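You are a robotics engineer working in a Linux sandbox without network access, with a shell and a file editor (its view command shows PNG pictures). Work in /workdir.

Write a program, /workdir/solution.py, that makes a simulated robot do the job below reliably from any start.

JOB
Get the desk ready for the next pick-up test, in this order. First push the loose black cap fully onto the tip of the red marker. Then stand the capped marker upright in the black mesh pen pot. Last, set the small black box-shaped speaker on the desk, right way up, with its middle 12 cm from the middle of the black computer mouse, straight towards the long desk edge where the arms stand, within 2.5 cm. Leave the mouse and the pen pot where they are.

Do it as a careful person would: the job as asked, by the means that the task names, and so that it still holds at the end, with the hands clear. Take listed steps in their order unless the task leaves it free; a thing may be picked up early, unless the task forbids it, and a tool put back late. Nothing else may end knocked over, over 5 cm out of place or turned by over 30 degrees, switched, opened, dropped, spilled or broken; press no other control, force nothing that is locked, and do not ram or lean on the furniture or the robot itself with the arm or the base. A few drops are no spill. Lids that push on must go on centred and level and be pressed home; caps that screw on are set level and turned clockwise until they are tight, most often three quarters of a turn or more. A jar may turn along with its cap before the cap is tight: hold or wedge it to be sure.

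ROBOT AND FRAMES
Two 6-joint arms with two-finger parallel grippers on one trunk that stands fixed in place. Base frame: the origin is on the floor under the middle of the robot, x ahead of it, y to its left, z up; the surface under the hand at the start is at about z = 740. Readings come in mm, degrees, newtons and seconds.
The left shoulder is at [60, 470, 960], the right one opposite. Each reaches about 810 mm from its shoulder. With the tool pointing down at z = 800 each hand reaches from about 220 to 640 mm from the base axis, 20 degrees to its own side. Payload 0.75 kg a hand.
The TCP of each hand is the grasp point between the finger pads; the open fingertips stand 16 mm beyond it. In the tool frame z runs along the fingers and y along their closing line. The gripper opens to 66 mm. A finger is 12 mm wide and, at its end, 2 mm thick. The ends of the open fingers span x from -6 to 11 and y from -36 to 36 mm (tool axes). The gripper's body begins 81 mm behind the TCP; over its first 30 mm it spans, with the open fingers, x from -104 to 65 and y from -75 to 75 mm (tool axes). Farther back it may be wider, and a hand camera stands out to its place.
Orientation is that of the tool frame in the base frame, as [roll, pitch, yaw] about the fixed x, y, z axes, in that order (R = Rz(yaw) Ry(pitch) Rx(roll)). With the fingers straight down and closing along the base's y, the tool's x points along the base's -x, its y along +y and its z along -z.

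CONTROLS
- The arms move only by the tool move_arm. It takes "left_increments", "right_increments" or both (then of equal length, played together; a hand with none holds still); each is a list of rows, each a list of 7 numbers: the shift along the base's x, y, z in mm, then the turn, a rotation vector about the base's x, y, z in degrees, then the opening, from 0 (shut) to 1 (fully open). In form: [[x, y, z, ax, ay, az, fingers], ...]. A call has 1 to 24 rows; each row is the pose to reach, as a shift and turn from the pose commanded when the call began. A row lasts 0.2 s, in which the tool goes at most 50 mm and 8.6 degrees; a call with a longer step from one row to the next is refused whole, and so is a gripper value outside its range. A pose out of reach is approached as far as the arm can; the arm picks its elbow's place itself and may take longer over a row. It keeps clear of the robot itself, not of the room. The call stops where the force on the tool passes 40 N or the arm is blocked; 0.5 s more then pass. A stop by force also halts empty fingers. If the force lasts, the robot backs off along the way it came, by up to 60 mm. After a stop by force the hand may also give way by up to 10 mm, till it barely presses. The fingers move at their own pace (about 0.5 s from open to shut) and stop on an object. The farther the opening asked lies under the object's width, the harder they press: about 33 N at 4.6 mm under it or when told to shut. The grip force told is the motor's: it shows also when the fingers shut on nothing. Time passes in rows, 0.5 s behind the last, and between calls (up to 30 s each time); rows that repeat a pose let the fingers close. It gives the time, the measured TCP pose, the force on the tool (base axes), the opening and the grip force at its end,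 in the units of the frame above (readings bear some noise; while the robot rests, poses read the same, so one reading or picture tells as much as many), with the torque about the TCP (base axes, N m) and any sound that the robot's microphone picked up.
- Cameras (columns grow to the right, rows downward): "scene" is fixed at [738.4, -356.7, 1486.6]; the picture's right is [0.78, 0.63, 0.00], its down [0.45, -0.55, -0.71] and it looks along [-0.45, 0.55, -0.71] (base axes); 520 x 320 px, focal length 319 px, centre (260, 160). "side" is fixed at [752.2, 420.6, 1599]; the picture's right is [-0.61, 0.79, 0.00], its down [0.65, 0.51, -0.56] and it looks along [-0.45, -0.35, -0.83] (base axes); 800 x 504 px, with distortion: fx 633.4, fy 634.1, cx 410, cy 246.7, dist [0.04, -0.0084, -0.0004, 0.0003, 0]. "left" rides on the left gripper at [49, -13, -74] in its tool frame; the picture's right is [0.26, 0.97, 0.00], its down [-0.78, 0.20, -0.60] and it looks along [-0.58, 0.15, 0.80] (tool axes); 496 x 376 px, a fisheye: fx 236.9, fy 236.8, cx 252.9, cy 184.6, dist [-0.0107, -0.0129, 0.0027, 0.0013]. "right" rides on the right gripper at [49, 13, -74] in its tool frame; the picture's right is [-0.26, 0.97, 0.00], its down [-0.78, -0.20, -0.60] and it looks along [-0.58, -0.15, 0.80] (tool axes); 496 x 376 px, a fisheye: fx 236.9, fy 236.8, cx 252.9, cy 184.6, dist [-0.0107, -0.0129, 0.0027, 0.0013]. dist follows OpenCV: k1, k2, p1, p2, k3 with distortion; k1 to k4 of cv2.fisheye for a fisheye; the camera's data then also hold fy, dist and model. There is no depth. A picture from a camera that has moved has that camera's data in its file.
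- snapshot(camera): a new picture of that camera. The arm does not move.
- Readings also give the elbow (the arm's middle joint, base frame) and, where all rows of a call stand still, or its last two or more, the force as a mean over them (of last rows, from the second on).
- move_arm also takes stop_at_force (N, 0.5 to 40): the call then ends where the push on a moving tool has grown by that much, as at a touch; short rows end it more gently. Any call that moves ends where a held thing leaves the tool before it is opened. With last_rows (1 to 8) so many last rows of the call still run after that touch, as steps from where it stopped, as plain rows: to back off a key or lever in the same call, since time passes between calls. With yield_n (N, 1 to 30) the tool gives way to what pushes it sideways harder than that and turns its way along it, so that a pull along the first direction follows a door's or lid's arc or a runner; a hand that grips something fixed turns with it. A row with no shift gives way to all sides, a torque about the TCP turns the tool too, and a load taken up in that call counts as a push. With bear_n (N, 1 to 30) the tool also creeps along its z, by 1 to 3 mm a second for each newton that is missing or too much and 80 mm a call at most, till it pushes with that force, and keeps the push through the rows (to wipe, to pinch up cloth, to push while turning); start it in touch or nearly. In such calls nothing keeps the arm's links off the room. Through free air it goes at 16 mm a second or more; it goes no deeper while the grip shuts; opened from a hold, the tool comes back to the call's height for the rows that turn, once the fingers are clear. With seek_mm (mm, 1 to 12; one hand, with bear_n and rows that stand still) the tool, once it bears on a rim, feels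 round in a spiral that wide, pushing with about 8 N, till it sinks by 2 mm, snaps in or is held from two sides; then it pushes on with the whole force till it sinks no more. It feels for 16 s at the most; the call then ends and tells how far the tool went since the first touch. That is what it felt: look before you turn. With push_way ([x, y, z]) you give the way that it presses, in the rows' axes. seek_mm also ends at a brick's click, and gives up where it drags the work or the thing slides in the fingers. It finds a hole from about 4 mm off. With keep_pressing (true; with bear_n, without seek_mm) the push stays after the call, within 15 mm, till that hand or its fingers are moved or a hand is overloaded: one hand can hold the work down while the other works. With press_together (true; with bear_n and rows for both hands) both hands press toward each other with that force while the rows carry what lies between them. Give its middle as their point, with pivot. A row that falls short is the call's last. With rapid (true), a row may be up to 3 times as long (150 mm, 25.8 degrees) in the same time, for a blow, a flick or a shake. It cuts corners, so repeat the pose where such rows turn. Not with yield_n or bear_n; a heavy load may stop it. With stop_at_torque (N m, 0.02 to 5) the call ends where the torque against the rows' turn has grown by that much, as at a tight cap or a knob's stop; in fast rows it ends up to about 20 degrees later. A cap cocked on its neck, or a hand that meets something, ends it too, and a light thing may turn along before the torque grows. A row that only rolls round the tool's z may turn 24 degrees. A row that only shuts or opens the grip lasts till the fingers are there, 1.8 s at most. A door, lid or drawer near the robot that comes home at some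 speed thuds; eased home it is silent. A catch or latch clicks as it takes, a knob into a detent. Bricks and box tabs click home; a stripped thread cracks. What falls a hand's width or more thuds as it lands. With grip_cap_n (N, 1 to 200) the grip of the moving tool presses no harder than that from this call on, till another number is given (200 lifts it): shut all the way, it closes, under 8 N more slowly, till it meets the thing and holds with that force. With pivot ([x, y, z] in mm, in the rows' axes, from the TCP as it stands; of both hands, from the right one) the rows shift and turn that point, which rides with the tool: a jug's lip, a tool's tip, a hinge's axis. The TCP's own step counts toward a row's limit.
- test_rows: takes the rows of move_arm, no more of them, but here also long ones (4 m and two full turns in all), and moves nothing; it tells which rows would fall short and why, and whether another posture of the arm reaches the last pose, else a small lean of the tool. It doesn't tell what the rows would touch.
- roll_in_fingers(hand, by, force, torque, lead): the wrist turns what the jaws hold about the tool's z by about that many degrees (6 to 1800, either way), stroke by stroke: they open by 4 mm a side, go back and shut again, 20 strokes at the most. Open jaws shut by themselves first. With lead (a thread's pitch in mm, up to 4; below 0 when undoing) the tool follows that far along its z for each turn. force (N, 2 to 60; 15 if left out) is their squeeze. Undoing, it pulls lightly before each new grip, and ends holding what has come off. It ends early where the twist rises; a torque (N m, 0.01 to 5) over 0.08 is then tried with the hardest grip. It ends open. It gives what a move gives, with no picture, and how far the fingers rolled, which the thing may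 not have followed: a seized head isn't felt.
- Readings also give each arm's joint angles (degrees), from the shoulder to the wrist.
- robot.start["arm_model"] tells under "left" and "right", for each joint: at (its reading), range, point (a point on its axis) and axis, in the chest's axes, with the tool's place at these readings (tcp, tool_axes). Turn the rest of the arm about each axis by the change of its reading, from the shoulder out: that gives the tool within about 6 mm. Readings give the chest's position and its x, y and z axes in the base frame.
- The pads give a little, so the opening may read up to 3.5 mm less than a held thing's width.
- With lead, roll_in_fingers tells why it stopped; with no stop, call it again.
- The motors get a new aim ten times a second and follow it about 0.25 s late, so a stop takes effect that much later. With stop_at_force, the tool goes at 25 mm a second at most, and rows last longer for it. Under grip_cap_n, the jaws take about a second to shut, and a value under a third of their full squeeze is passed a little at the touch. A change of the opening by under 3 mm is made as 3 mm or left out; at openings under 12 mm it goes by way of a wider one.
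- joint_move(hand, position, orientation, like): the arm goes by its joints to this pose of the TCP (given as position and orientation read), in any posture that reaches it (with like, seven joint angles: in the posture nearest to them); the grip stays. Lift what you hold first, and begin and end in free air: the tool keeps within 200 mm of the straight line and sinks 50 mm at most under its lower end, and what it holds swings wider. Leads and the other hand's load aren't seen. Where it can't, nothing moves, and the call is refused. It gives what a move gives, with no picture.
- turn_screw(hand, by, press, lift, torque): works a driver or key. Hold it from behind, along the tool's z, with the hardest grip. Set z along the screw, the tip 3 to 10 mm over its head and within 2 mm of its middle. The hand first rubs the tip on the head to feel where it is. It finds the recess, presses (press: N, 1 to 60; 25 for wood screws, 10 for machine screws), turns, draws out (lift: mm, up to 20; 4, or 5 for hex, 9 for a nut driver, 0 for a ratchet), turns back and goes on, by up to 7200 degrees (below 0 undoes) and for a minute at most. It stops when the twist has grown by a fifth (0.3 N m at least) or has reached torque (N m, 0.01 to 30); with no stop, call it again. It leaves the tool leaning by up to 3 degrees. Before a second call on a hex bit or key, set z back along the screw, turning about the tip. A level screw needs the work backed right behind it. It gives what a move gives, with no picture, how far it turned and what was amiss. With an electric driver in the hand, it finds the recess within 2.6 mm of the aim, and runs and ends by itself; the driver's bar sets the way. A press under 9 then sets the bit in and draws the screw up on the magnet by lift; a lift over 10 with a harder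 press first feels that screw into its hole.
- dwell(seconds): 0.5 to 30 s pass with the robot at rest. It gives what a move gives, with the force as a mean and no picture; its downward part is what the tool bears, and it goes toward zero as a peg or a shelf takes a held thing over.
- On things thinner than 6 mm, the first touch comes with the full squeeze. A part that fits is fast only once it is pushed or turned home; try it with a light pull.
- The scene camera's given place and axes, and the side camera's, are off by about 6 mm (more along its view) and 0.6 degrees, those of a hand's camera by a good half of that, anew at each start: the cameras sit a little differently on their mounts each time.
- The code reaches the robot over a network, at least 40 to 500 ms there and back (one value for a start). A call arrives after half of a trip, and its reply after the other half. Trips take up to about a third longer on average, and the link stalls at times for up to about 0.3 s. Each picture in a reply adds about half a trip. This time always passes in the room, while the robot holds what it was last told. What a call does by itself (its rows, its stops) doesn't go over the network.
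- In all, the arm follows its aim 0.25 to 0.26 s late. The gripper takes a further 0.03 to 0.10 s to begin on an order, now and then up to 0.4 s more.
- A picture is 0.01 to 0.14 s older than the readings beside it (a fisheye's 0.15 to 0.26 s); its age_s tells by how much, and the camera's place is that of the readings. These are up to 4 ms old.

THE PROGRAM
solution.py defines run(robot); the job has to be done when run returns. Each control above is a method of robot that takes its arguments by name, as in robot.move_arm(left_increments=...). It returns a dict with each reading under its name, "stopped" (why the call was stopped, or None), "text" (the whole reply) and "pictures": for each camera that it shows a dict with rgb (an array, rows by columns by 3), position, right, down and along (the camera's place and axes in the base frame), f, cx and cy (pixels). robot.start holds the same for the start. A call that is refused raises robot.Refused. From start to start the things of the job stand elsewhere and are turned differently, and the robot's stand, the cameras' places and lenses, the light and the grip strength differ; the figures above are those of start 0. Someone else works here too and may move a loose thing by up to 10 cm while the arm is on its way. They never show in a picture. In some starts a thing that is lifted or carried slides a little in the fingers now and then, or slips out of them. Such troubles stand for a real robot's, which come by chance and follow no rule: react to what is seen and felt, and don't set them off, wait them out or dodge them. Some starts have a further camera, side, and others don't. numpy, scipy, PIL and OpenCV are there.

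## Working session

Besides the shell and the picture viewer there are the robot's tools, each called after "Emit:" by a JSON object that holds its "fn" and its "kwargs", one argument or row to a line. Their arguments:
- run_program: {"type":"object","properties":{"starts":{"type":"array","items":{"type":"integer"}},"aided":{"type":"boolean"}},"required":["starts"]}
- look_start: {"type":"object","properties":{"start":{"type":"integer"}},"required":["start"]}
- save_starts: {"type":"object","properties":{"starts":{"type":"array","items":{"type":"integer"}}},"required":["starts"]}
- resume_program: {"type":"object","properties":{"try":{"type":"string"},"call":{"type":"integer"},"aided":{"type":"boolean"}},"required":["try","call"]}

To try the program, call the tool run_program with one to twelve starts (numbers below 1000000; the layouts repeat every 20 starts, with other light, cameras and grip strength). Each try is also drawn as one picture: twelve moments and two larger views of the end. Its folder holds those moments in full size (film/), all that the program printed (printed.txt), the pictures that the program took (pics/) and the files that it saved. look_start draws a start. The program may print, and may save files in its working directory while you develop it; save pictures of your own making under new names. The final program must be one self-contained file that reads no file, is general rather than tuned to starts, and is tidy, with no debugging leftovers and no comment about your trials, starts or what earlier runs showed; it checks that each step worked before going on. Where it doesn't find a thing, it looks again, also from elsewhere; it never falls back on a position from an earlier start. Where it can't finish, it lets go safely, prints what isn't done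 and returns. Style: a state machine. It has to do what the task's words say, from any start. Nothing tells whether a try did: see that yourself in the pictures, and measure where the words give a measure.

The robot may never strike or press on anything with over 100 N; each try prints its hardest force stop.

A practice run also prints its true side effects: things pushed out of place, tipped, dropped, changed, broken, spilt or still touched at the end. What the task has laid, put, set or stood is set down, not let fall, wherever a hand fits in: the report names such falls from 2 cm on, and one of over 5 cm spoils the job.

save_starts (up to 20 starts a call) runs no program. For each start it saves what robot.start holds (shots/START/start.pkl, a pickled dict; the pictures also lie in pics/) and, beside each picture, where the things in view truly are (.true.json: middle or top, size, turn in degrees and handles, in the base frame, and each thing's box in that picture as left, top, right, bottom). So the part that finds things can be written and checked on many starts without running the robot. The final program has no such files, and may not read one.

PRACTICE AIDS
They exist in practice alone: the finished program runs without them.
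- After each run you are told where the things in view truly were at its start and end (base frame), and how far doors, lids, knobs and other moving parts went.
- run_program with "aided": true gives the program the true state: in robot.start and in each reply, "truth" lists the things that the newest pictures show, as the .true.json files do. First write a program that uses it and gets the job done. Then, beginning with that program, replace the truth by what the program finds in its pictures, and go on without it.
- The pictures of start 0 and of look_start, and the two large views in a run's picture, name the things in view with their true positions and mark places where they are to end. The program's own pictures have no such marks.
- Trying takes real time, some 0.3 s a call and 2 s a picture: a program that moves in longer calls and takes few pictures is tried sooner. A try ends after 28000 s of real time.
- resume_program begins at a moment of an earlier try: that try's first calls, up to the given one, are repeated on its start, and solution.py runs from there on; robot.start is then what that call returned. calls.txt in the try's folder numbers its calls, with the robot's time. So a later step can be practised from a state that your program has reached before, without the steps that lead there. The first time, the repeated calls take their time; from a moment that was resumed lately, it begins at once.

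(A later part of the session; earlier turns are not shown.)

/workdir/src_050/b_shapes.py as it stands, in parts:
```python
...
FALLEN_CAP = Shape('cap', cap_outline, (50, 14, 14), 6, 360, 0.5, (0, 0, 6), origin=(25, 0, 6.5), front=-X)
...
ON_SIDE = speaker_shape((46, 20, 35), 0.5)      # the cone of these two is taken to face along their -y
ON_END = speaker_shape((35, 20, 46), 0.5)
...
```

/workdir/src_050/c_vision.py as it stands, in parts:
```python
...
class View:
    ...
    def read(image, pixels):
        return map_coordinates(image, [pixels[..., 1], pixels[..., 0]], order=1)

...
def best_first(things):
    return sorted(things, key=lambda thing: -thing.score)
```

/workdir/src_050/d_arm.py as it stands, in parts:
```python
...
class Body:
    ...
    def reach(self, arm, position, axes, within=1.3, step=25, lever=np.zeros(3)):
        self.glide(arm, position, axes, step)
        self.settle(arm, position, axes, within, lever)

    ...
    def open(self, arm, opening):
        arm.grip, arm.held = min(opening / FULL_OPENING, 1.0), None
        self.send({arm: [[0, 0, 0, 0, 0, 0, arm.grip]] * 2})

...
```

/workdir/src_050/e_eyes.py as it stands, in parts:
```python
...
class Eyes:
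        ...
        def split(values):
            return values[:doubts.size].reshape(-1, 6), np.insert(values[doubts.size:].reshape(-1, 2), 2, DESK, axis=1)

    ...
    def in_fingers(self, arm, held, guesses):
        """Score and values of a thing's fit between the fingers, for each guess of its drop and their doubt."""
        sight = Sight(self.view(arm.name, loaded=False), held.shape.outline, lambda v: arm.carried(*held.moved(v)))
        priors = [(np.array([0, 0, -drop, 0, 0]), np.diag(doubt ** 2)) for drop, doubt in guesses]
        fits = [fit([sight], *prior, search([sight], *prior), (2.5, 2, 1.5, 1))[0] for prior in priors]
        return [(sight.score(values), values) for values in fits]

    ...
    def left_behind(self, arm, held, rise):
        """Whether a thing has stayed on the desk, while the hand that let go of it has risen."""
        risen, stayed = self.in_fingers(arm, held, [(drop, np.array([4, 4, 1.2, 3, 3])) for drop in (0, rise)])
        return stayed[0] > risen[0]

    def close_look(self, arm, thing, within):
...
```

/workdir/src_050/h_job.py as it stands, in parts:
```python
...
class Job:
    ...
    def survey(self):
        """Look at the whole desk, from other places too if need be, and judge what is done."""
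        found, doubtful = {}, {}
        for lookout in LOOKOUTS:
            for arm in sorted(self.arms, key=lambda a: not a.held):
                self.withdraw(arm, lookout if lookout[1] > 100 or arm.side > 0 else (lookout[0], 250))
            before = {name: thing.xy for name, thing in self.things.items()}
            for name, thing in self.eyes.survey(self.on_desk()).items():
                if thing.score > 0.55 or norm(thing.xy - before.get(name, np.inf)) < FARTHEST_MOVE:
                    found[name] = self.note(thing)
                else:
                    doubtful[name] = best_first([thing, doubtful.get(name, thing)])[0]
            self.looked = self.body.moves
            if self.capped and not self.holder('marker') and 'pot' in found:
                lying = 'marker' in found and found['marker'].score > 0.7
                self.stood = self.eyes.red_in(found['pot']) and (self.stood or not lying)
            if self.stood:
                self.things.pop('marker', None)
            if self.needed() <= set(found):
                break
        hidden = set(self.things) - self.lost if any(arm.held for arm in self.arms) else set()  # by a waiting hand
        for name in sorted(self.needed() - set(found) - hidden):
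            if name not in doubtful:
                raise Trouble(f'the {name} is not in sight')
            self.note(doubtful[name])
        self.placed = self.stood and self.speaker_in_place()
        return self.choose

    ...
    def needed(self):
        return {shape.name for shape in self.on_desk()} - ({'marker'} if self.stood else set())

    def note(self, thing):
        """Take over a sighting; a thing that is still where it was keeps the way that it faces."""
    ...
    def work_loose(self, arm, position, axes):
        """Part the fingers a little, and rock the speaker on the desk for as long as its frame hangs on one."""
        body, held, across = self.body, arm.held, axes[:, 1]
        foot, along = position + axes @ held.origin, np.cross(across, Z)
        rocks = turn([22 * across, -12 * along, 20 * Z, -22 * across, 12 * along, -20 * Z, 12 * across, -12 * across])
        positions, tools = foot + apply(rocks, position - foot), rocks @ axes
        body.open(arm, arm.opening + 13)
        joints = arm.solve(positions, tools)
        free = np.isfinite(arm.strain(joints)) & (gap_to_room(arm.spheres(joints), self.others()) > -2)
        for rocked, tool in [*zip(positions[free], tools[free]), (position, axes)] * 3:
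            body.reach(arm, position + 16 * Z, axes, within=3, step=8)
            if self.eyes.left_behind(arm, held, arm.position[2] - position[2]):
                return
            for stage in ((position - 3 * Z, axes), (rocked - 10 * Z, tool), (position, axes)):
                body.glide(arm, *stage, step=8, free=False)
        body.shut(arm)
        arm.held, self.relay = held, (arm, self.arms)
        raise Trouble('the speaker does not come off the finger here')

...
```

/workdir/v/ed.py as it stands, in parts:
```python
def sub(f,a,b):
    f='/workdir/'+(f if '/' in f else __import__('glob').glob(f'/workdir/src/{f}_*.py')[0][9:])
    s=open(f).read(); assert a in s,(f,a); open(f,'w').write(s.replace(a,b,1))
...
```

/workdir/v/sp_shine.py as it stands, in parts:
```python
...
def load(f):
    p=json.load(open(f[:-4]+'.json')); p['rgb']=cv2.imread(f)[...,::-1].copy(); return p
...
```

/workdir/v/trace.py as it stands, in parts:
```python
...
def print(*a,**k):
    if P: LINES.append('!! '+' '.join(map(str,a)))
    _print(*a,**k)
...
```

```bash
cd /workdir; python3 - <<'E'
import cv2,numpy as np,json,glob
d='runs/050_start121/pics/'
fs=sorted(glob.glob(d+'*_left.json'),key=lambda f:int(f.split('/')[-1].split('_')[0]))
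ims=[];last=None
for f in fs:
    n=int(f.split('/')[-1].split('_')[0]); j=json.load(open(f))
    if n>400 and j['position'][2]<960:
        print(n,j['position'],j['along'])
        if len(ims)<4 and (last is None or n-last>25):
            im=cv2.imread(f[:-4]+'png'); cv2.putText(im,str(n),(3,14),0,0.5,(0,255,0),1); ims.append(im[:,40:440]); last=n
cv2.imwrite('v/a.png',np.hstack(ims))
E
```

```text
552 [322.0, 263.7, 855.0] [0.5053, -0.8448, -0.1761]
557 [321.1, 232.9, 816.6] [0.5431, -0.7977, -0.2622]
578 [318.7, 266.3, 858.8] [0.4974, -0.8225, -0.2758]
583 [331.1, 230.6, 823.2] [0.5244, -0.8, -0.2916]
604 [320.9, 264.9, 861.2] [0.4881, -0.8161, -0.3096]
624 [320.2, 265.3, 859.5] [0.4796, -0.8211, -0.3094]
629 [332.6, 228.8, 826.6] [0.5328, -0.7879, -0.3087]
650 [321.0, 266.2, 859.3] [0.4864, -0.8144, -0.3166]
655 [334.9, 229.1, 828.7] [0.5192, -0.7961, -0.3108]
676 [319.0, 266.5, 860.9] [0.4841, -0.8109, -0.3288]
696 [321.7, 263.3, 860.8] [0.4883, -0.8105, -0.3236]
701 [336.3, 228.3, 827.6] [0.5154, -0.798, -0.3125]
722 [320.3, 262.7, 861.8] [0.4838, -0.814, -0.3213]
727 [337.7, 230.2, 827.6] [0.5161, -0.8011, -0.303]
```

View /workdir/v/a.png

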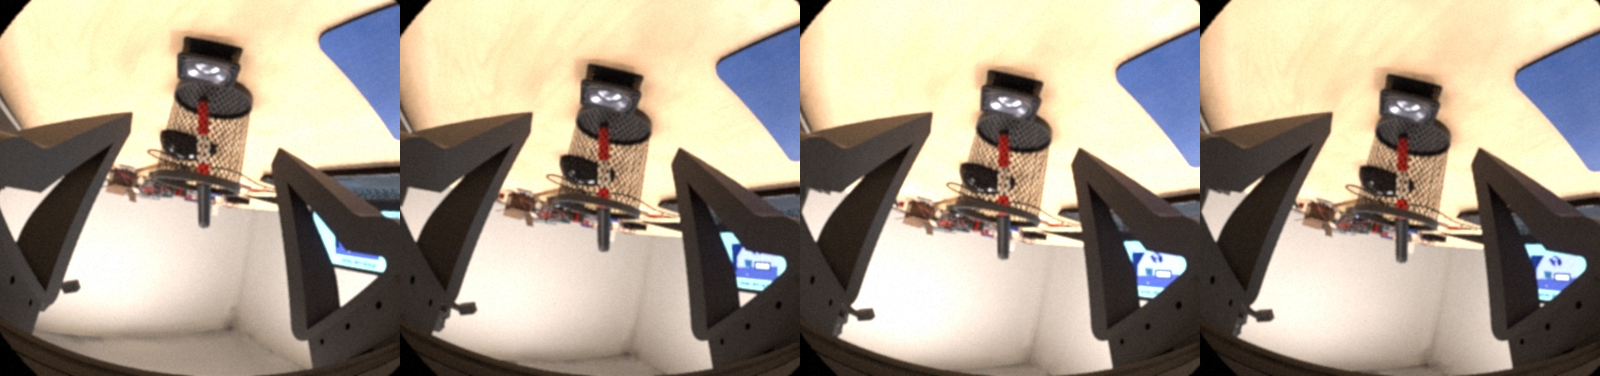

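```bash
cd /workdir; python3 - <<'E'
exec(open('/workdir/v/ed.py').read())
sub('e',"""        risen, stayed = self.in_fingers(arm, held, [(drop, np.array([4, 4, 1.2, 3, 3])) for drop in (0, rise)])
        return stayed[0] > risen[0]
""","""        fits = self.in_fingers(arm, held, [(drop, np.array([4, 4, 1.2, 3, 3])) for drop in (0, rise)])
        risen, stayed = [score - 0.02 * (values[0] / 4) ** 2 for score, values in fits]
        return risen < max(stayed, 0.2)
""")
sub('h',"""            body.reach(arm, position + 16 * Z, axes, within=3, step=8)
            if self.eyes.left_behind(arm, held, arm.position[2] - position[2]):
                return
""","""            for rise in (16, 33):
                body.reach(arm, position + rise * Z, axes, within=3, step=8)
                if not self.eyes.left_behind(arm, held, arm.position[2] - position[2]):
                    break
            else:
                return
""")
sub('h',"""                    found[name] = self.note(thing)
""","""                    found[name] = self.note(best_first([thing, found.get(name, thing)])[0])
""")
sub('h',"""            if self.needed() <= set(found):
                break
""","""            unsure = any(thing.shape in (FALLEN_CAP, ON_SIDE, ON_END) and thing.score < 0.9 for thing in found.values())
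            if self.needed() <= set(found) and not unsure:
                break
""")
E
./mk.sh; awk 'length>120' src/*.py; grep -n "def survey" -A34 src/h_job.py | head -5
```

```text
63:    def survey(self):
64-        """Look at the whole desk, from other places too if need be, and judge what is done."""
65-        found, doubtful = {}, {}
66-        for lookout in LOOKOUTS:
67-            for arm in sorted(self.arms, key=lambda a: not a.held):
```

Emit:
{"fn": "run_program", "kwargs": {
  "starts": [141,161,181,133,153,137,157,139,140,132,134,135],
  "aided": true
}}

```text
start 141: the program ran to its end; ended at 578 s after 379 calls; force stops 0; side effects: none; picture: runs/052_start141/film.png
truly, at the start (base frame, mm): red marker middle [413.0, 0.0, 746.0], turned -90.0 degrees; pen pot middle [437.0, 79.0, 789.0], turned 167.0 degrees; small speaker middle [646.0, 113.0, 750.0], turned 170.0 degrees; desk top [595.0, -350.0, 740.0], turned -90.0 degrees; computer mouse middle [505.0, -84.0, 760.0], turned -89.0 degrees; red marker cap middle [500.0, -20.0, 765.0], turned -90.0 degrees; menu mouse button middle [535.0, -96.0, 762.0], turned to -0.0 degrees (shut 0.0, open 2.0); main mouse button middle [531.0, -71.0, 763.0], turned to -0.0 degrees (shut 0.0, open 2.0); scroll wheel middle [536.0, -83.0, 761.0], turned to -0.0 degrees (shut 0.0, open 360.0); mouse mat middle [520.0, 320.0, 742.0], turned -87.0 degrees; small usb plug middle [592.0, -362.0, 772.0], turned -2.0 degrees; usb cable middle [665.0, -235.0, 747.0]
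truly, at the end (base frame, mm): red marker middle [414.0, 65.0, 807.0], turned -137.0 degrees; pen pot middle [434.0, 77.0, 789.0], turned 168.0 degrees; small speaker middle [388.0, -79.0, 750.0], turned 148.0 degrees; desk top [595.0, -350.0, 740.0], turned -90.0 degrees; computer mouse middle [505.0, -84.0, 760.0], turned -89.0 degrees; red marker cap middle [406.0, 60.0, 856.0], turned -141.0 degrees; mouse mat middle [520.0, 320.0, 742.0], turned -87.0 degrees; menu mouse button middle [535.0, -96.0, 762.0], turned to -0.0 degrees (shut 0.0, open 2.0); scroll wheel middle [536.0, -83.0, 761.0], turned to -0.0 degrees (shut 0.0, open 360.0); main mouse button middle [531.0, -71.0, 763.0], turned to -0.0 degrees (shut 0.0, open 2.0); small usb plug middle [592.0, -362.0, 772.0], turned -2.0 degrees; round power plug middle [645.0, -384.0, 774.0], turned -2.0 degrees; seventh lead plug middle [626.0, -438.0, 785.0], turned -92.0 degrees; eighth lead plug middle [619.0, -450.0, 785.0], turned -92.0 degrees; usb cable middle [665.0, -235.0, 747.0]; board power socket middle [645.0, -400.0, 774.0], slid to 0.0 (shut 0.0, open 0.0)
truly, parts that move: menu mouse button turns from 0 (shut) to 2 (open) degrees: -0 at the start, -0 to -0 on the way, -0 at the end; main mouse button turns from 0 (shut) to 2 (open) degrees: -0 at the start, -0 to -0 on the way, -0 at the end; scroll wheel turns from 0 (shut) to 360 (open) degrees: -0 at the start, -0 to -0 on the way, -0 at the end; board power socket slides from 0 (shut) to 0 (open) mm: 0 at the start, 0 to 0 on the way, 0 at the end; forward arrow key slides from 0 (shut) to 2 (open) mm: -0 at the start, -0 to -0 on the way, -0 at the end; down arrow key slides from 0 (shut) to 2 (open) mm: -0 at the start, -0 to -0 on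 the way, -0 at the end; back arrow key slides from 0 (shut) to 2 (open) mm: -0 at the start, -0 to -0 on the way, -0 at the end; second ctrl key slides from 0 (shut) to 2 (open) mm: -0 at the start, -0 to -0 on the way, -0 at the end
cap_marker: the hand cameras have lost sight of the cap or the marker
The desk is ready.
380 calls, picks ['marker', 'marker', 'cap', 'speaker'] pecks 3

start 161: the program ran to its end; ended at 742 s after 313 calls; force stops 0; side effects: none; picture: runs/052_start161/film.png
truly, at the start (base frame, mm): red marker middle [413.0, 0.0, 746.0], turned -90.0 degrees; pen pot middle [437.0, 79.0, 789.0], turned 167.0 degrees; small speaker middle [646.0, 113.0, 750.0], turned 170.0 degrees; desk top [595.0, -350.0, 740.0], turned -90.0 degrees; computer mouse middle [505.0, -84.0, 760.0], turned -89.0 degrees; red marker cap middle [500.0, -20.0, 765.0], turned -90.0 degrees; menu mouse button middle [535.0, -96.0, 762.0], turned to -0.0 degrees (shut 0.0, open 2.0); main mouse button middle [531.0, -71.0, 763.0], turned to -0.0 degrees (shut 0.0, open 2.0); mouse mat middle [520.0, 320.0, 742.0], turned -87.0 degrees; small usb plug middle [592.0, -362.0, 772.0], turned -2.0 degrees; usb cable middle [665.0, -235.0, 747.0]
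truly, at the end (base frame, mm): red marker middle [351.0, -208.0, 746.0], turned 110.0 degrees; pen pot middle [437.0, 79.0, 789.0], turned 167.0 degrees; small speaker middle [646.0, 113.0, 750.0], turned 170.0 degrees; desk top [595.0, -350.0, 740.0], turned -90.0 degrees; computer mouse middle [505.0, -84.0, 760.0], turned -89.0 degrees; mouse mat middle [520.0, 320.0, 742.0], turned -87.0 degrees; first signal lead middle [534.0, -570.0, 779.0]; small usb plug middle [592.0, -362.0, 772.0], turned -2.0 degrees; second signal lead middle [535.0, -603.0, 789.0]; wide tape strip middle [550.0, -526.0, 740.0], turned -90.0 degrees; plain tape flag middle [578.0, -552.0, 781.0], turned -107.0 degrees; wired breadboard middle [526.0, -595.0, 744.0], turned -70.0 degrees; green circuit board middle [626.0, -443.0, 769.0], turned -92.0 degrees; input tape flag middle [583.0, -614.0, 817.0], turned -92.0 degrees; second board lead middle [629.0, -524.0, 812.0]; first board lead middle [640.0, -507.0, 801.0]
truly, parts that move: menu mouse button turns from 0 (shut) to 2 (open) degrees: -0 at the start, -0 to -0 on the way, -0 at the end; main mouse button turns from 0 (shut) to 2 (open) degrees: -0 at the start, -0 to -0 on the way, -0 at the end; board power socket slides from 0 (shut) to 0 (open) mm: 0 at the start, 0 to 0 on the way, 0 at the end; scroll wheel turns from 0 (shut) to 360 (open) degrees: -0 at the start, -0 to -0 on the way, -0 at the end; board usb socket slides from 0 (shut) to 0 (open) mm: 0 at the start, 0 to 0 on the way, 0 at the end; second charger bay slides from 0 (shut) to 0 (open) mm: -0 at the start, -0 to -0 on the way, -0 at the end; first charger bay slides from 0 (shut) to 0 (open) mm: -0 at the start, -0 to -0 on the way, -0 at the end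; ctrl key slides from 0 (shut) to 2 (open) mm: -0 at the start, -0 to -0 on the way, -0 at the end
fetch_parts: moved meanwhile: marker
fetch_parts: the cap is not where it was
fetch_parts: something is under the left hand
fetch_parts: the left hand does not get to its place
fetch_parts: the left wrist cannot follow a straight move
fetch_parts: the left wrist cannot follow a straight move
fetch_parts: the left wrist cannot follow a straight move
fetch_parts: the left wrist cannot follow a straight move
fetch_parts: the left wrist cannot follow a straight move
fetch_parts: the left hand does not get to its place
survey: row 1 steps farther than a row can; nothing moved
survey: moved meanwhile: cap
fetch_parts: the left wrist cannot follow a straight move
fetch_parts: the cap is not where it was
Not done: capping the marker; standing the marker in the pot; setting the speaker down before the mouse
313 calls, picks ['marker', 'marker'] pecks 0

start 181: the program ran to its end; ended at 531 s after 319 calls; force stops 0; side effects: none; picture: runs/052_start181/film.png
truly, at the start (base frame, mm): red marker middle [413.0, 0.0, 746.0], turned -90.0 degrees; pen pot middle [437.0, 79.0, 789.0], turned 167.0 degrees; small speaker middle [646.0, 113.0, 750.0], turned 170.0 degrees; desk top [595.0, -350.0, 740.0], turned -90.0 degrees; computer mouse middle [505.0, -84.0, 760.0], turned -89.0 degrees; red marker cap middle [500.0, -20.0, 765.0], turned -90.0 degrees; main mouse button middle [531.0, -71.0, 763.0], turned to -0.0 degrees (shut 0.0, open 2.0); menu mouse button middle [535.0, -96.0, 762.0], turned to -0.0 degrees (shut 0.0, open 2.0); scroll wheel middle [536.0, -83.0, 761.0], turned to -0.0 degrees (shut 0.0, open 360.0)
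truly, at the end (base frame, mm): red marker middle [416.0, 65.0, 807.0], turned -142.0 degrees; pen pot middle [435.0, 78.0, 789.0], turned 167.0 degrees; small speaker middle [386.0, -84.0, 750.0], turned 158.0 degrees; desk top [595.0, -350.0, 740.0], turned -90.0 degrees; computer mouse middle [505.0, -84.0, 760.0], turned -89.0 degrees; red marker cap middle [409.0, 59.0, 856.0], turned -139.0 degrees; mouse mat middle [520.0, 320.0, 742.0], turned -87.0 degrees; menu mouse button middle [535.0, -96.0, 762.0], turned to -0.0 degrees (shut 0.0, open 2.0); scroll wheel middle [536.0, -83.0, 761.0], turned to -0.0 degrees (shut 0.0, open 360.0); main mouse button middle [531.0, -71.0, 763.0], turned to -0.0 degrees (shut 0.0, open 2.0); small usb plug middle [592.0, -362.0, 772.0], turned -2.0 degrees; board usb socket middle [591.0, -399.0, 772.0], slid to 0.0 (shut 0.0, open 0.0); round power plug middle [645.0, -384.0, 774.0], turned -2.0 degrees; seventh lead plug middle [626.0, -439.0, 785.0], turned -92.0 degrees; eighth lead plug middle [618.0, -450.0, 785.0], turned -92.0 degrees; usb cable middle [665.0, -235.0, 747.0]
truly, parts that move: main mouse button turns from 0 (shut) to 2 (open) degrees: -0 at the start, -0 to -0 on the way, -0 at the end; menu mouse button turns from 0 (shut) to 2 (open) degrees: -0 at the start, -0 to -0 on the way, -0 at the end; scroll wheel turns from 0 (shut) to 360 (open) degrees: -0 at the start, -0 to -0 on the way, -0 at the end; board usb socket slides from 0 (shut) to 0 (open) mm: 0 at the start, 0 to 0 on the way, 0 at the end; second charger bay slides from 0 (shut) to 0 (open) mm: -0 at the start, -0 to -0 on the way, -0 at the end; first charger bay slides from 0 (shut) to 0 (open) mm: -0 at the start, -0 to -0 on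 the way, -0 at the end; ctrl key slides from 0 (shut) to 2 (open) mm: -0 at the start, -0 to -0 on the way, -0 at the end; fn key slides from 0 (shut) to 2 (open) mm: -0 at the start, -0 to -0 on the way, -0 at the end
The desk is ready.
320 calls, picks ['marker', 'marker', 'cap', 'speaker'] pecks 1

start 133: the program ran to its end; ended at 801 s after 472 calls; force stops 0; side effects: none; picture: runs/052_start133/film.png
truly, at the start (base frame, mm): red marker middle [463.0, 50.0, 746.0], turned -90.0 degrees; pen pot middle [452.0, 180.0, 789.0], turned -35.0 degrees; small speaker middle [674.0, 130.0, 750.0], turned -29.0 degrees; desk top [645.0, -300.0, 740.0], turned -90.0 degrees; computer mouse middle [665.0, -48.0, 760.0], turned -89.0 degrees; red marker cap middle [550.0, 30.0, 765.0], turned -90.0 degrees
truly, at the end (base frame, mm): red marker middle [450.0, 169.0, 807.0], turned -103.0 degrees; pen pot middle [452.0, 180.0, 789.0], turned -35.0 degrees; small speaker middle [536.0, -51.0, 750.0], turned 101.0 degrees; desk top [645.0, -300.0, 740.0], turned -90.0 degrees; computer mouse middle [665.0, -48.0, 760.0], turned -89.0 degrees; red marker cap middle [450.0, 169.0, 857.0], turned -168.0 degrees; mouse mat middle [570.0, 370.0, 742.0], turned -87.0 degrees; small usb plug middle [642.0, -312.0, 772.0], turned -2.0 degrees; board usb socket middle [641.0, -349.0, 772.0], slid to 0.0 (shut 0.0, open 0.0); eighth lead plug middle [669.0, -400.0, 785.0], turned -92.0 degrees; seventh lead plug middle [676.0, -388.0, 785.0], turned -92.0 degrees
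truly, parts that move: main mouse button turns from 0 (shut) to 2 (open) degrees: -0 at the start, -0 to -0 on the way, -0 at the end; scroll wheel turns from 0 (shut) to 360 (open) degrees: -0 at the start, -0 to -0 on the way, -0 at the end; menu mouse button turns from 0 (shut) to 2 (open) degrees: -0 at the start, -0 to -0 on the way, -0 at the end; board usb socket slides from 0 (shut) to 0 (open) mm: 0 at the start, 0 to 0 on the way, 0 at the end; back arrow key slides from 0 (shut) to 2 (open) mm: -0 at the start, -0 to -0 on the way, -0 at the end; down arrow key slides from 0 (shut) to 2 (open) mm: -0 at the start, -0 to -0 on the way, -0 at the end; second alt key slides from 0 (shut) to 2 (open) mm: -0 at the start, -0 to -0 on the way, -0 at the end; second ctrl key slides from 0 (shut) to 2 (open) mm: -0 at the start, -0 to -0 on the way, -0 at the end
fetch_parts: moved meanwhile: marker
place_speaker: the speaker does not come off the finger here
The desk is ready.
473 calls, picks ['marker', 'marker', 'cap', 'speaker', 'speaker'] pecks 1

start 153: the program ran to its end; ended at 572 s after 295 calls; force stops 0; side effects: speaker was dropped, not set down; small speaker was let fall 7 cm into its place; picture: runs/052_start153/film.png
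truly, at the start (base frame, mm): red marker middle [463.0, 50.0, 746.0], turned -90.0 degrees; pen pot middle [452.0, 180.0, 789.0], turned -35.0 degrees; small speaker middle [674.0, 130.0, 750.0], turned -29.0 degrees; desk top [645.0, -300.0, 740.0], turned -90.0 degrees; computer mouse middle [665.0, -48.0, 760.0], turned -89.0 degrees; red marker cap middle [550.0, 30.0, 765.0], turned -90.0 degrees; main mouse button middle [691.0, -35.0, 763.0], turned to -0.0 degrees (shut 0.0, open 2.0); mouse mat middle [570.0, 370.0, 742.0], turned -87.0 degrees; menu mouse button middle [695.0, -60.0, 762.0], turned to -0.0 degrees (shut 0.0, open 2.0); scroll wheel middle [696.0, -47.0, 761.0], turned to -0.0 degrees (shut 0.0, open 360.0)
truly, at the end (base frame, mm): red marker middle [448.0, 167.0, 807.0], turned -100.0 degrees; pen pot middle [452.0, 180.0, 789.0], turned -35.0 degrees; small speaker middle [700.0, 69.0, 750.0], turned -11.0 degrees; desk top [645.0, -300.0, 740.0], turned -90.0 degrees; computer mouse middle [665.0, -48.0, 760.0], turned -89.0 degrees; red marker cap middle [448.0, 167.0, 857.0], turned -167.0 degrees; mouse mat middle [570.0, 370.0, 742.0], turned -87.0 degrees; first signal lead middle [584.0, -520.0, 779.0]; second signal lead middle [585.0, -553.0, 789.0]; wide tape strip middle [601.0, -476.0, 740.0], turned -90.0 degrees; wired breadboard middle [576.0, -544.0, 744.0], turned -70.0 degrees; plain tape flag middle [628.0, -502.0, 781.0], turned -107.0 degrees; sixth signal lead middle [542.0, -622.0, 750.0]; input tape flag middle [633.0, -564.0, 817.0], turned -92.0 degrees; small usb plug middle [642.0, -312.0, 772.0], turned -2.0 degrees; left carton flap middle [602.0, -627.0, 811.0], turned to -0.0 degrees (shut 180.0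, open 0.0)
truly, parts that move: main mouse button turns from 0 (shut) to 2 (open) degrees: -0 at the start, -0 to -0 on the way, -0 at the end; menu mouse button turns from 0 (shut) to 2 (open) degrees: -0 at the start, -0 to -0 on the way, -0 at the end; scroll wheel turns from 0 (shut) to 360 (open) degrees: -0 at the start, -0 to -0 on the way, -0 at the end; back arrow key slides from 0 (shut) to 2 (open) mm: -0 at the start, -0 to -0 on the way, -0 at the end; down arrow key slides from 0 (shut) to 2 (open) mm: -0 at the start, -0 to -0 on the way, -0 at the end; second alt key slides from 0 (shut) to 2 (open) mm: -0 at the start, -0 to -0 on the way, -0 at the end; second ctrl key slides from 0 (shut) to 2 (open) mm: -0 at the start, -0 to -0 on the way, -0 at the end; board power socket slides from 0 (shut) to 0 (open) mm: 0 at the start, 0 to 0 on the way, 0 at the end
place_speaker: the speaker has slipped out of the left hand
fetch_speaker: the hand cannot get at the speaker
fetch_speaker: the hand cannot get at the speaker
fetch_speaker: the hand cannot get at the speaker
fetch_speaker: the hand cannot get at the speaker
fetch_speaker: the hand cannot get at the speaker
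fetch_speaker: the hand cannot get at the speaker
fetch_speaker: the hand cannot get at the speaker
fetch_speaker: the hand cannot get at the speaker
fetch_speaker: the hand cannot get at the speaker
fetch_speaker: the hand cannot get at the speaker
fetch_speaker: the hand cannot get at the speaker
fetch_speaker: the hand cannot get at the speaker
fetch_speaker: the hand cannot get at the speaker
Not done: setting the speaker down before the mouse
296 calls, picks ['marker', 'cap', 'speaker'] pecks 6

start 137: the program ran to its end; ended at 492 s after 312 calls; force stops 0; side effects: none; picture: runs/052_start137/film.png
truly, at the start (base frame, mm): red marker middle [413.0, -50.0, 746.0], turned -90.0 degrees; pen pot middle [284.0, 133.0, 789.0], turned -39.0 degrees; small speaker middle [640.0, 74.0, 750.0], turned -74.0 degrees; desk top [595.0, -400.0, 740.0], turned -90.0 degrees; computer mouse middle [615.0, -206.0, 760.0], turned -89.0 degrees; red marker cap middle [500.0, -70.0, 765.0], turned -90.0 degrees; mouse mat middle [520.0, 270.0, 742.0], turned -87.0 degrees; main mouse button middle [641.0, -192.0, 763.0], turned to -0.0 degrees (shut 0.0, open 2.0); scroll wheel middle [646.0, -204.0, 761.0], turned to -0.0 degrees (shut 0.0, open 360.0); menu mouse button middle [645.0, -217.0, 762.0], turned to -0.0 degrees (shut 0.0, open 2.0)
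truly, at the end (base frame, mm): red marker middle [272.0, 113.0, 807.0], turned -118.0 degrees; pen pot middle [284.0, 133.0, 789.0], turned -39.0 degrees; small speaker middle [495.0, -203.0, 750.0], turned -40.0 degrees; desk top [595.0, -400.0, 740.0], turned -90.0 degrees; computer mouse middle [615.0, -206.0, 760.0], turned -89.0 degrees; red marker cap middle [268.0, 105.0, 856.0], turned -146.0 degrees; mouse mat middle [520.0, 270.0, 742.0], turned -87.0 degrees; small usb plug middle [592.0, -412.0, 772.0], turned -2.0 degrees; main mouse button middle [641.0, -192.0, 763.0], turned to -0.0 degrees (shut 0.0, open 2.0); menu mouse button middle [645.0, -217.0, 762.0], turned to -0.0 degrees (shut 0.0, open 2.0); scroll wheel middle [646.0, -204.0, 761.0], turned to -0.0 degrees (shut 0.0, open 360.0); board usb socket middle [591.0, -449.0, 772.0], slid to 0.0 (shut 0.0, open 0.0); usb cable middle [665.0, -285.0, 747.0]; round power plug middle [645.0, -434.0, 774.0], turned -2.0 degrees; board power socket middle [645.0, -450.0, 774.0], slid to 0.0 (shut 0.0, open 0.0); seventh lead plug middle [626.0, -489.0, 785.0], turned -92.0 degrees
truly, parts that move: main mouse button turns from 0 (shut) to 2 (open) degrees: -0 at the start, -0 to -0 on the way, -0 at the end; scroll wheel turns from 0 (shut) to 360 (open) degrees: -0 at the start, -0 to -0 on the way, -0 at the end; menu mouse button turns from 0 (shut) to 2 (open) degrees: -0 at the start, -0 to -0 on the way, -0 at the end; back arrow key slides from 0 (shut) to 2 (open) mm: -0 at the start, -0 to -0 on the way, -0 at the end; second alt key slides from 0 (shut) to 2 (open) mm: -0 at the start, -0 to -0 on the way, -0 at the end; down arrow key slides from 0 (shut) to 2 (open) mm: -0 at the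 start, -0 to -0 on the way, -0 at the end; second ctrl key slides from 0 (shut) to 2 (open) mm: -0 at the start, -0 to -0 on the way, -0 at the end; space key slides from 0 (shut) to 2 (open) mm: -0 at the start, -0 to -0 on the way, -0 at the end
The desk is ready.
313 calls, picks ['marker', 'cap', 'speaker', 'speaker'] pecks 5

start 157: the program ran to its end; ended at 484 s after 302 calls; force stops 0; side effects: none; picture: runs/052_start157/film.png
truly, at the start (base frame, mm): red marker middle [413.0, -50.0, 746.0], turned -90.0 degrees; pen pot middle [284.0, 133.0, 789.0], turned -39.0 degrees; small speaker middle [640.0, 74.0, 750.0], turned -74.0 degrees; desk top [595.0, -400.0, 740.0], turned -90.0 degrees; computer mouse middle [615.0, -205.0, 760.0], turned -89.0 degrees; red marker cap middle [500.0, -70.0, 765.0], turned -90.0 degrees; mouse mat middle [520.0, 270.0, 742.0], turned -87.0 degrees; main mouse button middle [641.0, -192.0, 763.0], turned to -0.0 degrees (shut 0.0, open 2.0); scroll wheel middle [646.0, -204.0, 761.0], turned to -0.0 degrees (shut 0.0, open 360.0); menu mouse button middle [645.0, -217.0, 762.0], turned to -0.0 degrees (shut 0.0, open 2.0)
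truly, at the end (base frame, mm): red marker middle [306.0, 138.0, 807.0], turned 16.0 degrees; pen pot middle [284.0, 133.0, 789.0], turned -39.0 degrees; small speaker middle [498.0, -205.0, 750.0], turned -42.0 degrees; desk top [595.0, -400.0, 740.0], turned -90.0 degrees; computer mouse middle [615.0, -205.0, 760.0], turned -89.0 degrees; red marker cap middle [316.0, 142.0, 856.0], turned -8.0 degrees; mouse mat middle [520.0, 270.0, 742.0], turned -87.0 degrees; small usb plug middle [592.0, -412.0, 772.0], turned -2.0 degrees; main mouse button middle [641.0, -192.0, 763.0], turned to -0.0 degrees (shut 0.0, open 2.0); menu mouse button middle [645.0, -217.0, 762.0], turned to -0.0 degrees (shut 0.0, open 2.0); scroll wheel middle [646.0, -204.0, 761.0], turned to -0.0 degrees (shut 0.0, open 360.0); usb cable middle [665.0, -285.0, 747.0]; round power plug middle [645.0, -434.0, 774.0], turned -2.0 degrees; board power socket middle [645.0, -450.0, 774.0], slid to 0.0 (shut 0.0, open 0.0); seventh lead plug middle [626.0, -488.0, 785.0], turned -92.0 degrees
truly, parts that move: main mouse button turns from 0 (shut) to 2 (open) degrees: -0 at the start, -0 to -0 on the way, -0 at the end; scroll wheel turns from 0 (shut) to 360 (open) degrees: -0 at the start, -0 to -0 on the way, -0 at the end; menu mouse button turns from 0 (shut) to 2 (open) degrees: -0 at the start, -0 to -0 on the way, -0 at the end; back arrow key slides from 0 (shut) to 2 (open) mm: -0 at the start, -0 to -0 on the way, -0 at the end; second alt key slides from 0 (shut) to 2 (open) mm: -0 at the start, -0 to -0 on the way, -0 at the end; down arrow key slides from 0 (shut) to 2 (open) mm: -0 at the start, -0 to -0 on the way, -0 at the end; second ctrl key slides from 0 (shut) to 2 (open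) mm: -0 at the start, -0 to -0 on the way, -0 at the end; space key slides from 0 (shut) to 2 (open) mm: -0 at the start, -0 to -0 on the way, -0 at the end
The desk is ready.
303 calls, picks ['marker', 'cap', 'speaker', 'speaker'] pecks 3

start 139: the program ran to its end; ended at 393 s after 245 calls; force stops 0; side effects: none; picture: runs/052_start139/film.png
truly, at the start (base frame, mm): red marker middle [463.0, 0.0, 746.0], turned -90.0 degrees; pen pot middle [392.0, 183.0, 789.0], turned -180.0 degrees; small speaker middle [483.0, 158.0, 750.0], turned -125.0 degrees; desk top [645.0, -350.0, 740.0], turned -90.0 degrees; computer mouse middle [561.0, -103.0, 760.0], turned -89.0 degrees; red marker cap middle [550.0, -20.0, 765.0], turned -90.0 degrees; main mouse button middle [587.0, -90.0, 763.0], turned to -0.0 degrees (shut 0.0, open 2.0); menu mouse button middle [591.0, -115.0, 762.0], turned to -0.0 degrees (shut 0.0, open 2.0); scroll wheel middle [592.0, -102.0, 761.0], turned to -0.0 degrees (shut 0.0, open 360.0)
truly, at the end (base frame, mm): red marker middle [387.0, 159.0, 807.0], turned -100.0 degrees; pen pot middle [392.0, 183.0, 789.0], turned -180.0 degrees; small speaker middle [436.0, -113.0, 750.0], turned -42.0 degrees; desk top [645.0, -350.0, 740.0], turned -90.0 degrees; computer mouse middle [561.0, -103.0, 760.0], turned -89.0 degrees; red marker cap middle [386.0, 151.0, 857.0], turned -164.0 degrees; mouse mat middle [570.0, 320.0, 742.0], turned -87.0 degrees; menu mouse button middle [591.0, -115.0, 762.0], turned to -0.0 degrees (shut 0.0, open 2.0); scroll wheel middle [592.0, -102.0, 761.0], turned to -0.0 degrees (shut 0.0, open 360.0); main mouse button middle [587.0, -90.0, 763.0], turned to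 -0.0 degrees (shut 0.0, open 2.0); small usb plug middle [642.0, -362.0, 772.0], turned -2.0 degrees
truly, parts that move: main mouse button turns from 0 (shut) to 2 (open) degrees: -0 at the start, -0 to -0 on the way, -0 at the end; menu mouse button turns from 0 (shut) to 2 (open) degrees: -0 at the start, -0 to -0 on the way, -0 at the end; scroll wheel turns from 0 (shut) to 360 (open) degrees: -0 at the start, -0 to -0 on the way, -0 at the end; back arrow key slides from 0 (shut) to 2 (open) mm: -0 at the start, -0 to -0 on the way, -0 at the end; second alt key slides from 0 (shut) to 2 (open) mm: -0 at the start, -0 to -0 on the way, -0 at the end; second ctrl key slides from 0 (shut) to 2 (open) mm: -0 at the start, -0 to -0 on the way, -0 at the end; space key slides from 0 (shut) to 2 (open) mm: -0 at the start, -0 to -0 on the way, -0 at the end; down arrow key slides from 0 (shut) to 2 (open) mm: -0 at the start, -0 to -0 on the way, -0 at the end
The desk is ready.
246 calls, picks ['marker', 'cap', 'speaker'] pecks 2

start 140: the program ran to its end; ended at 540 s after 317 calls; force stops 0; side effects: none; picture: runs/052_start140/film.png
truly, at the start (base frame, mm): red marker middle [463.0, 50.0, 746.0], turned -90.0 degrees; pen pot middle [360.0, 299.0, 789.0], turned -23.0 degrees; small speaker middle [591.0, 209.0, 750.0], turned 121.0 degrees; desk top [645.0, -300.0, 740.0], turned -90.0 degrees; computer mouse middle [556.0, -44.0, 760.0], turned -89.0 degrees; red marker cap middle [550.0, 30.0, 765.0], turned -90.0 degrees; main mouse button middle [582.0, -30.0, 763.0], turned to -0.0 degrees (shut 0.0, open 2.0); menu mouse button middle [586.0, -55.0, 762.0], turned to -0.0 degrees (shut 0.0, open 2.0); scroll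 wheel middle [587.0, -42.0, 761.0], turned to -0.0 degrees (shut 0.0, open 360.0)
truly, at the end (base frame, mm): red marker middle [360.0, 287.0, 807.0], turned -102.0 degrees; pen pot middle [360.0, 299.0, 789.0], turned -23.0 degrees; small speaker middle [438.0, -42.0, 750.0], turned 128.0 degrees; desk top [645.0, -300.0, 740.0], turned -90.0 degrees; computer mouse middle [556.0, -44.0, 760.0], turned -89.0 degrees; red marker cap middle [360.0, 287.0, 857.0], turned -126.0 degrees; mouse mat middle [570.0, 370.0, 742.0], turned -87.0 degrees; menu mouse button middle [586.0, -55.0, 762.0], turned to -0.0 degrees (shut 0.0, open 2.0); small usb plug middle [642.0, -312.0, 772.0], turned -2.0 degrees; scroll wheel middle [587.0, -42.0, 761.0], turned to -0.0 degrees (shut 0.0, open 360.0); main mouse button middle [582.0, -30.0, 763.0], turned to -0.0 degrees (shut 0.0, open 2.0); board usb socket middle [641.0, -349.0, 772.0], slid to 0.0 (shut 0.0, open 0.0); first signal lead middle [584.0, -520.0, 779.0]; first lead plug middle [556.0, -526.0, 756.0], turned -70.0 degrees; round power plug middle [695.0, -334.0, 774.0], turned -2.0 degrees; green circuit board middle [676.0, -393.0, 769.0], turned -92.0 degrees
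truly, parts that move: main mouse button turns from 0 (shut) to 2 (open) degrees: -0 at the start, -0 to -0 on the way, -0 at the end; menu mouse button turns from 0 (shut) to 2 (open) degrees: -0 at the start, -0 to -0 on the way, -0 at the end; scroll wheel turns from 0 (shut) to 360 (open) degrees: -0 at the start, -0 to -0 on the way, -0 at the end; board usb socket slides from 0 (shut) to 0 (open) mm: 0 at the start, 0 to 0 on the way, 0 at the end; back arrow key slides from 0 (shut) to 2 (open) mm: -0 at the start, -0 to -0 on the way, -0 at the end; down arrow key slides from 0 (shut) to 2 (open) mm: -0 at the start, -0 to -0 on the way, -0 at the end; second alt key slides from 0 (shut) to 2 (open) mm: -0 at the start, -0 to -0 on the way, -0 at the end; second ctrl key slides from 0 (shut) to 2 (open) mm: -0 at the start, -0 to -0 on the way, -0 at the end
fetch_parts: moved meanwhile: marker
The desk is ready.
318 calls, picks ['marker', 'marker', 'cap', 'speaker'] pecks 3

start 132: the program ran to its end; ended at 410 s after 249 calls; force stops 0; side effects: none; picture: runs/052_start132/film.png
truly, at the start (base frame, mm): red marker middle [413.0, -50.0, 746.0], turned -90.0 degrees; pen pot middle [320.0, 239.0, 789.0], turned 173.0 degrees; small speaker middle [554.0, 105.0, 750.0], turned -147.0 degrees; desk top [595.0, -400.0, 740.0], turned -90.0 degrees; computer mouse middle [604.0, -84.0, 760.0], turned -89.0 degrees; red marker cap middle [500.0, -70.0, 765.0], turned -90.0 degrees; mouse mat middle [520.0, 270.0, 742.0], turned -87.0 degrees; main mouse button middle [630.0, -71.0, 763.0], turned to -0.0 degrees (shut 0.0, open 2.0); menu mouse button middle [634.0, -96.0, 762.0], turned to -0.0 degrees (shut 0.0, open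 2.0); scroll wheel middle [635.0, -83.0, 761.0], turned to -0.0 degrees (shut 0.0, open 360.0)
truly, at the end (base frame, mm): red marker middle [339.0, 248.0, 806.0], turned 24.0 degrees; pen pot middle [320.0, 239.0, 789.0], turned 173.0 degrees; small speaker middle [482.0, -95.0, 750.0], turned -131.0 degrees; desk top [595.0, -400.0, 740.0], turned -90.0 degrees; computer mouse middle [604.0, -84.0, 760.0], turned -89.0 degrees; red marker cap middle [351.0, 253.0, 855.0], turned 1.0 degrees; mouse mat middle [520.0, 270.0, 742.0], turned -87.0 degrees; small usb plug middle [592.0, -412.0, 772.0], turned -2.0 degrees; board usb socket middle [591.0, -449.0, 772.0], slid to 0.0 (shut 0.0, open 0.0); menu mouse button middle [634.0, -96.0, 762.0], turned to -0.0 degrees (shut 0.0, open 2.0); scroll wheel middle [635.0, -83.0, 761.0], turned to -0.0 degrees (shut 0.0, open 360.0); main mouse button middle [630.0, -71.0, 763.0], turned to -0.0 degrees (shut 0.0, open 2.0); usb cable middle [665.0, -285.0, 747.0]; round power plug middle [645.0, -434.0, 774.0], turned -2.0 degrees; board power socket middle [645.0, -450.0, 774.0], slid to 0.0 (shut 0.0, open 0.0); seventh lead plug middle [626.0, -488.0, 785.0], turned -92.0 degrees
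truly, parts that move: main mouse button turns from 0 (shut) to 2 (open) degrees: -0 at the start, -0 to -0 on the way, -0 at the end; menu mouse button turns from 0 (shut) to 2 (open) degrees: -0 at the start, -0 to -0 on the way, -0 at the end; scroll wheel turns from 0 (shut) to 360 (open) degrees: -0 at the start, -0 to -0 on the way, -0 at the end; board usb socket slides from 0 (shut) to 0 (open) mm: 0 at the start, 0 to 0 on the way, 0 at the end; back arrow key slides from 0 (shut) to 2 (open) mm: -0 at the start, -0 to -0 on the way, -0 at the end; second alt key slides from 0 (shut) to 2 (open) mm: -0 at the start, -0 to -0 on the way, -0 at the end; second ctrl key slides from 0 (shut) to 2 (open) mm: -0 at the start, -0 to -0 on the way, -0 at the end; space key slides from 0 (shut) to 2 (open) mm: -0 at the start, -0 to -0 on the way, -0 at the end
The desk is ready.
250 calls, picks ['marker', 'cap', 'speaker'] pecks 2

start 134: the program ran to its end; ended at 585 s after 310 calls; force stops 0; side effects: none; picture: runs/052_start134/film.png
truly, at the start (base frame, mm): red marker middle [413.0, -50.0, 746.0], turned -90.0 degrees; pen pot middle [297.0, 88.0, 789.0], turned -51.0 degrees; small speaker middle [490.0, 101.0, 750.0], turned -113.0 degrees; desk top [595.0, -400.0, 740.0], turned -90.0 degrees; computer mouse middle [476.0, -202.0, 760.0], turned -89.0 degrees; red marker cap middle [500.0, -70.0, 765.0], turned -90.0 degrees; mouse mat middle [520.0, 270.0, 742.0], turned -87.0 degrees; main mouse button middle [502.0, -189.0, 763.0], turned to -0.0 degrees (shut 0.0, open 2.0); menu mouse button middle [506.0, -214.0, 762.0], turned to -0.0 degrees (shut 0.0, open 2.0); scroll wheel middle [507.0, -201.0, 761.0],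 turned to -0.0 degrees (shut 0.0, open 360.0)
truly, at the end (base frame, mm): red marker middle [274.0, 84.0, 807.0], turned -153.0 degrees; pen pot middle [297.0, 88.0, 789.0], turned -51.0 degrees; small speaker middle [368.0, -207.0, 750.0], turned 129.0 degrees; desk top [595.0, -400.0, 740.0], turned -90.0 degrees; computer mouse middle [476.0, -202.0, 760.0], turned -89.0 degrees; red marker cap middle [264.0, 80.0, 856.0], turned -52.0 degrees; menu mouse button middle [506.0, -214.0, 762.0], turned to -0.0 degrees (shut 0.0, open 2.0); scroll wheel middle [507.0, -201.0, 761.0], turned to -0.0 degrees (shut 0.0, open 360.0); mouse mat middle [520.0, 270.0, 742.0], turned -87.0 degrees; main mouse button middle [502.0, -189.0, 763.0], turned to -0.0 degrees (shut 0.0, open 2.0); small usb plug middle [592.0, -412.0, 772.0], turned -2.0 degrees; round power plug middle [645.0, -434.0, 774.0], turned -2.0 degrees; board power socket middle [645.0, -450.0, 774.0], slid to 0.0 (shut 0.0, open 0.0); green circuit board middle [626.0, -493.0, 769.0], turned -92.0 degrees; usb cable middle [665.0, -285.0, 747.0]; second board lead middle [629.0, -574.0, 812.0]
truly, parts that move: main mouse button turns from 0 (shut) to 2 (open) degrees: -0 at the start, -0 to -0 on the way, -0 at the end; menu mouse button turns from 0 (shut) to 2 (open) degrees: -0 at the start, -0 to -0 on the way, -0 at the end; scroll wheel turns from 0 (shut) to 360 (open) degrees: -0 at the start, -0 to -0 on the way, -0 at the end; board power socket slides from 0 (shut) to 0 (open) mm: 0 at the start, 0 to 0 on the way, 0 at the end; second alt key slides from 0 (shut) to 2 (open) mm: -0 at the start, -0 to -0 on the way, -0 at the end; space key slides from 0 (shut) to 2 (open) mm: -0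 at the start, -0 to -0 on the way, -0 at the end; second ctrl key slides from 0 (shut) to 2 (open) mm: -0 at the start, -0 to -0 on the way, -0 at the end; second charger bay contact spring slides from 0 (shut) to 2 (open) mm: -0 at the start, -0 to -0 on the way, -0 at the end
place_speaker: the speaker has slipped out of the right hand
The desk is ready.
311 calls, picks ['marker', 'cap', 'speaker', 'speaker'] pecks 1

start 135: the program ran to its end; ended at 627 s after 424 calls; force stops 0; side effects: none; picture: runs/052_start135/film.png
truly, at the start (base frame, mm): red marker middle [413.0, 0.0, 746.0], turned -90.0 degrees; pen pot middle [328.0, 128.0, 789.0], turned 178.0 degrees; small speaker middle [452.0, 123.0, 750.0], turned 170.0 degrees; desk top [595.0, -350.0, 740.0], turned -90.0 degrees; computer mouse middle [553.0, -145.0, 760.0], turned -89.0 degrees; red marker cap middle [500.0, -20.0, 765.0], turned -90.0 degrees; main mouse button middle [579.0, -132.0, 763.0], turned to -0.0 degrees (shut 0.0, open 2.0); scroll wheel middle [584.0, -144.0, 761.0], turned to -0.0 degrees (shut 0.0, open 360.0); menu mouse button middle [583.0, -157.0, 762.0], turned to -0.0 degrees (shut 0.0, open 2.0)
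truly, at the end (base frame, mm): red marker middle [316.0, 110.0, 806.0], turned -122.0 degrees; pen pot middle [328.0, 128.0, 789.0], turned 178.0 degrees; small speaker middle [432.0, -146.0, 750.0], turned 147.0 degrees; desk top [595.0, -350.0, 740.0], turned -90.0 degrees; computer mouse middle [553.0, -145.0, 760.0], turned -89.0 degrees; red marker cap middle [309.0, 99.0, 855.0], turned -109.0 degrees; mouse mat middle [520.0, 320.0, 742.0], turned -87.0 degrees; menu mouse button middle [583.0, -157.0, 762.0], turned to -0.0 degrees (shut 0.0, open 2.0); main mouse button middle [579.0, -132.0, 763.0], turned to -0.0 degrees (shut 0.0, open 2.0); scroll wheel middle [584.0, -144.0, 761.0], turned to -0.0 degrees (shut 0.0, open 360.0); small usb plug middle [592.0, -362.0, 772.0], turned -2.0 degrees; round power plug middle [645.0, -384.0, 774.0], turned -2.0 degrees; usb cable middle [665.0, -235.0, 747.0]; board power socket middle [645.0, -400.0, 774.0], slid to 0.0 (shut 0.0, open 0.0); green circuit board middle [626.0, -443.0, 769.0], turned -92.0 degrees; wide tape strip middle [551.0, -526.0, 740.0], turned -90.0 degrees
truly, parts that move: main mouse button turns from 0 (shut) to 2 (open) degrees: -0 at the start, -0 to -0 on the way, -0 at the end; scroll wheel turns from 0 (shut) to 360 (open) degrees: -0 at the start, -0 to -0 on the way, -0 at the end; menu mouse button turns from 0 (shut) to 2 (open) degrees: -0 at the start, -0 to -0 on the way, -0 at the end; second alt key slides from 0 (shut) to 2 (open) mm: -0 at the start, -0 to -0 on the way, -0 at the end; space key slides from 0 (shut) to 2 (open) mm: -0 at the start, -0 to -0 on the way, -0 at the end; alt key slides from 0 (shut) to 2 (open) mm: -0 at the start, -0 to -0 on the way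, -0 at the end; board power socket slides from 0 (shut) to 0 (open) mm: 0 at the start, 0 to 0 on the way, 0 at the end; menu key slides from 0 (shut) to 2 (open) mm: -0 at the start, -0 to -0 on the way, -0 at the end
fetch_parts: moved meanwhile: marker
cap_marker: the hand cameras have lost sight of the cap or the marker
survey: moved meanwhile: speaker
The desk is ready.
425 calls, picks ['marker', 'cap', 'speaker', 'speaker'] pecks 3
```

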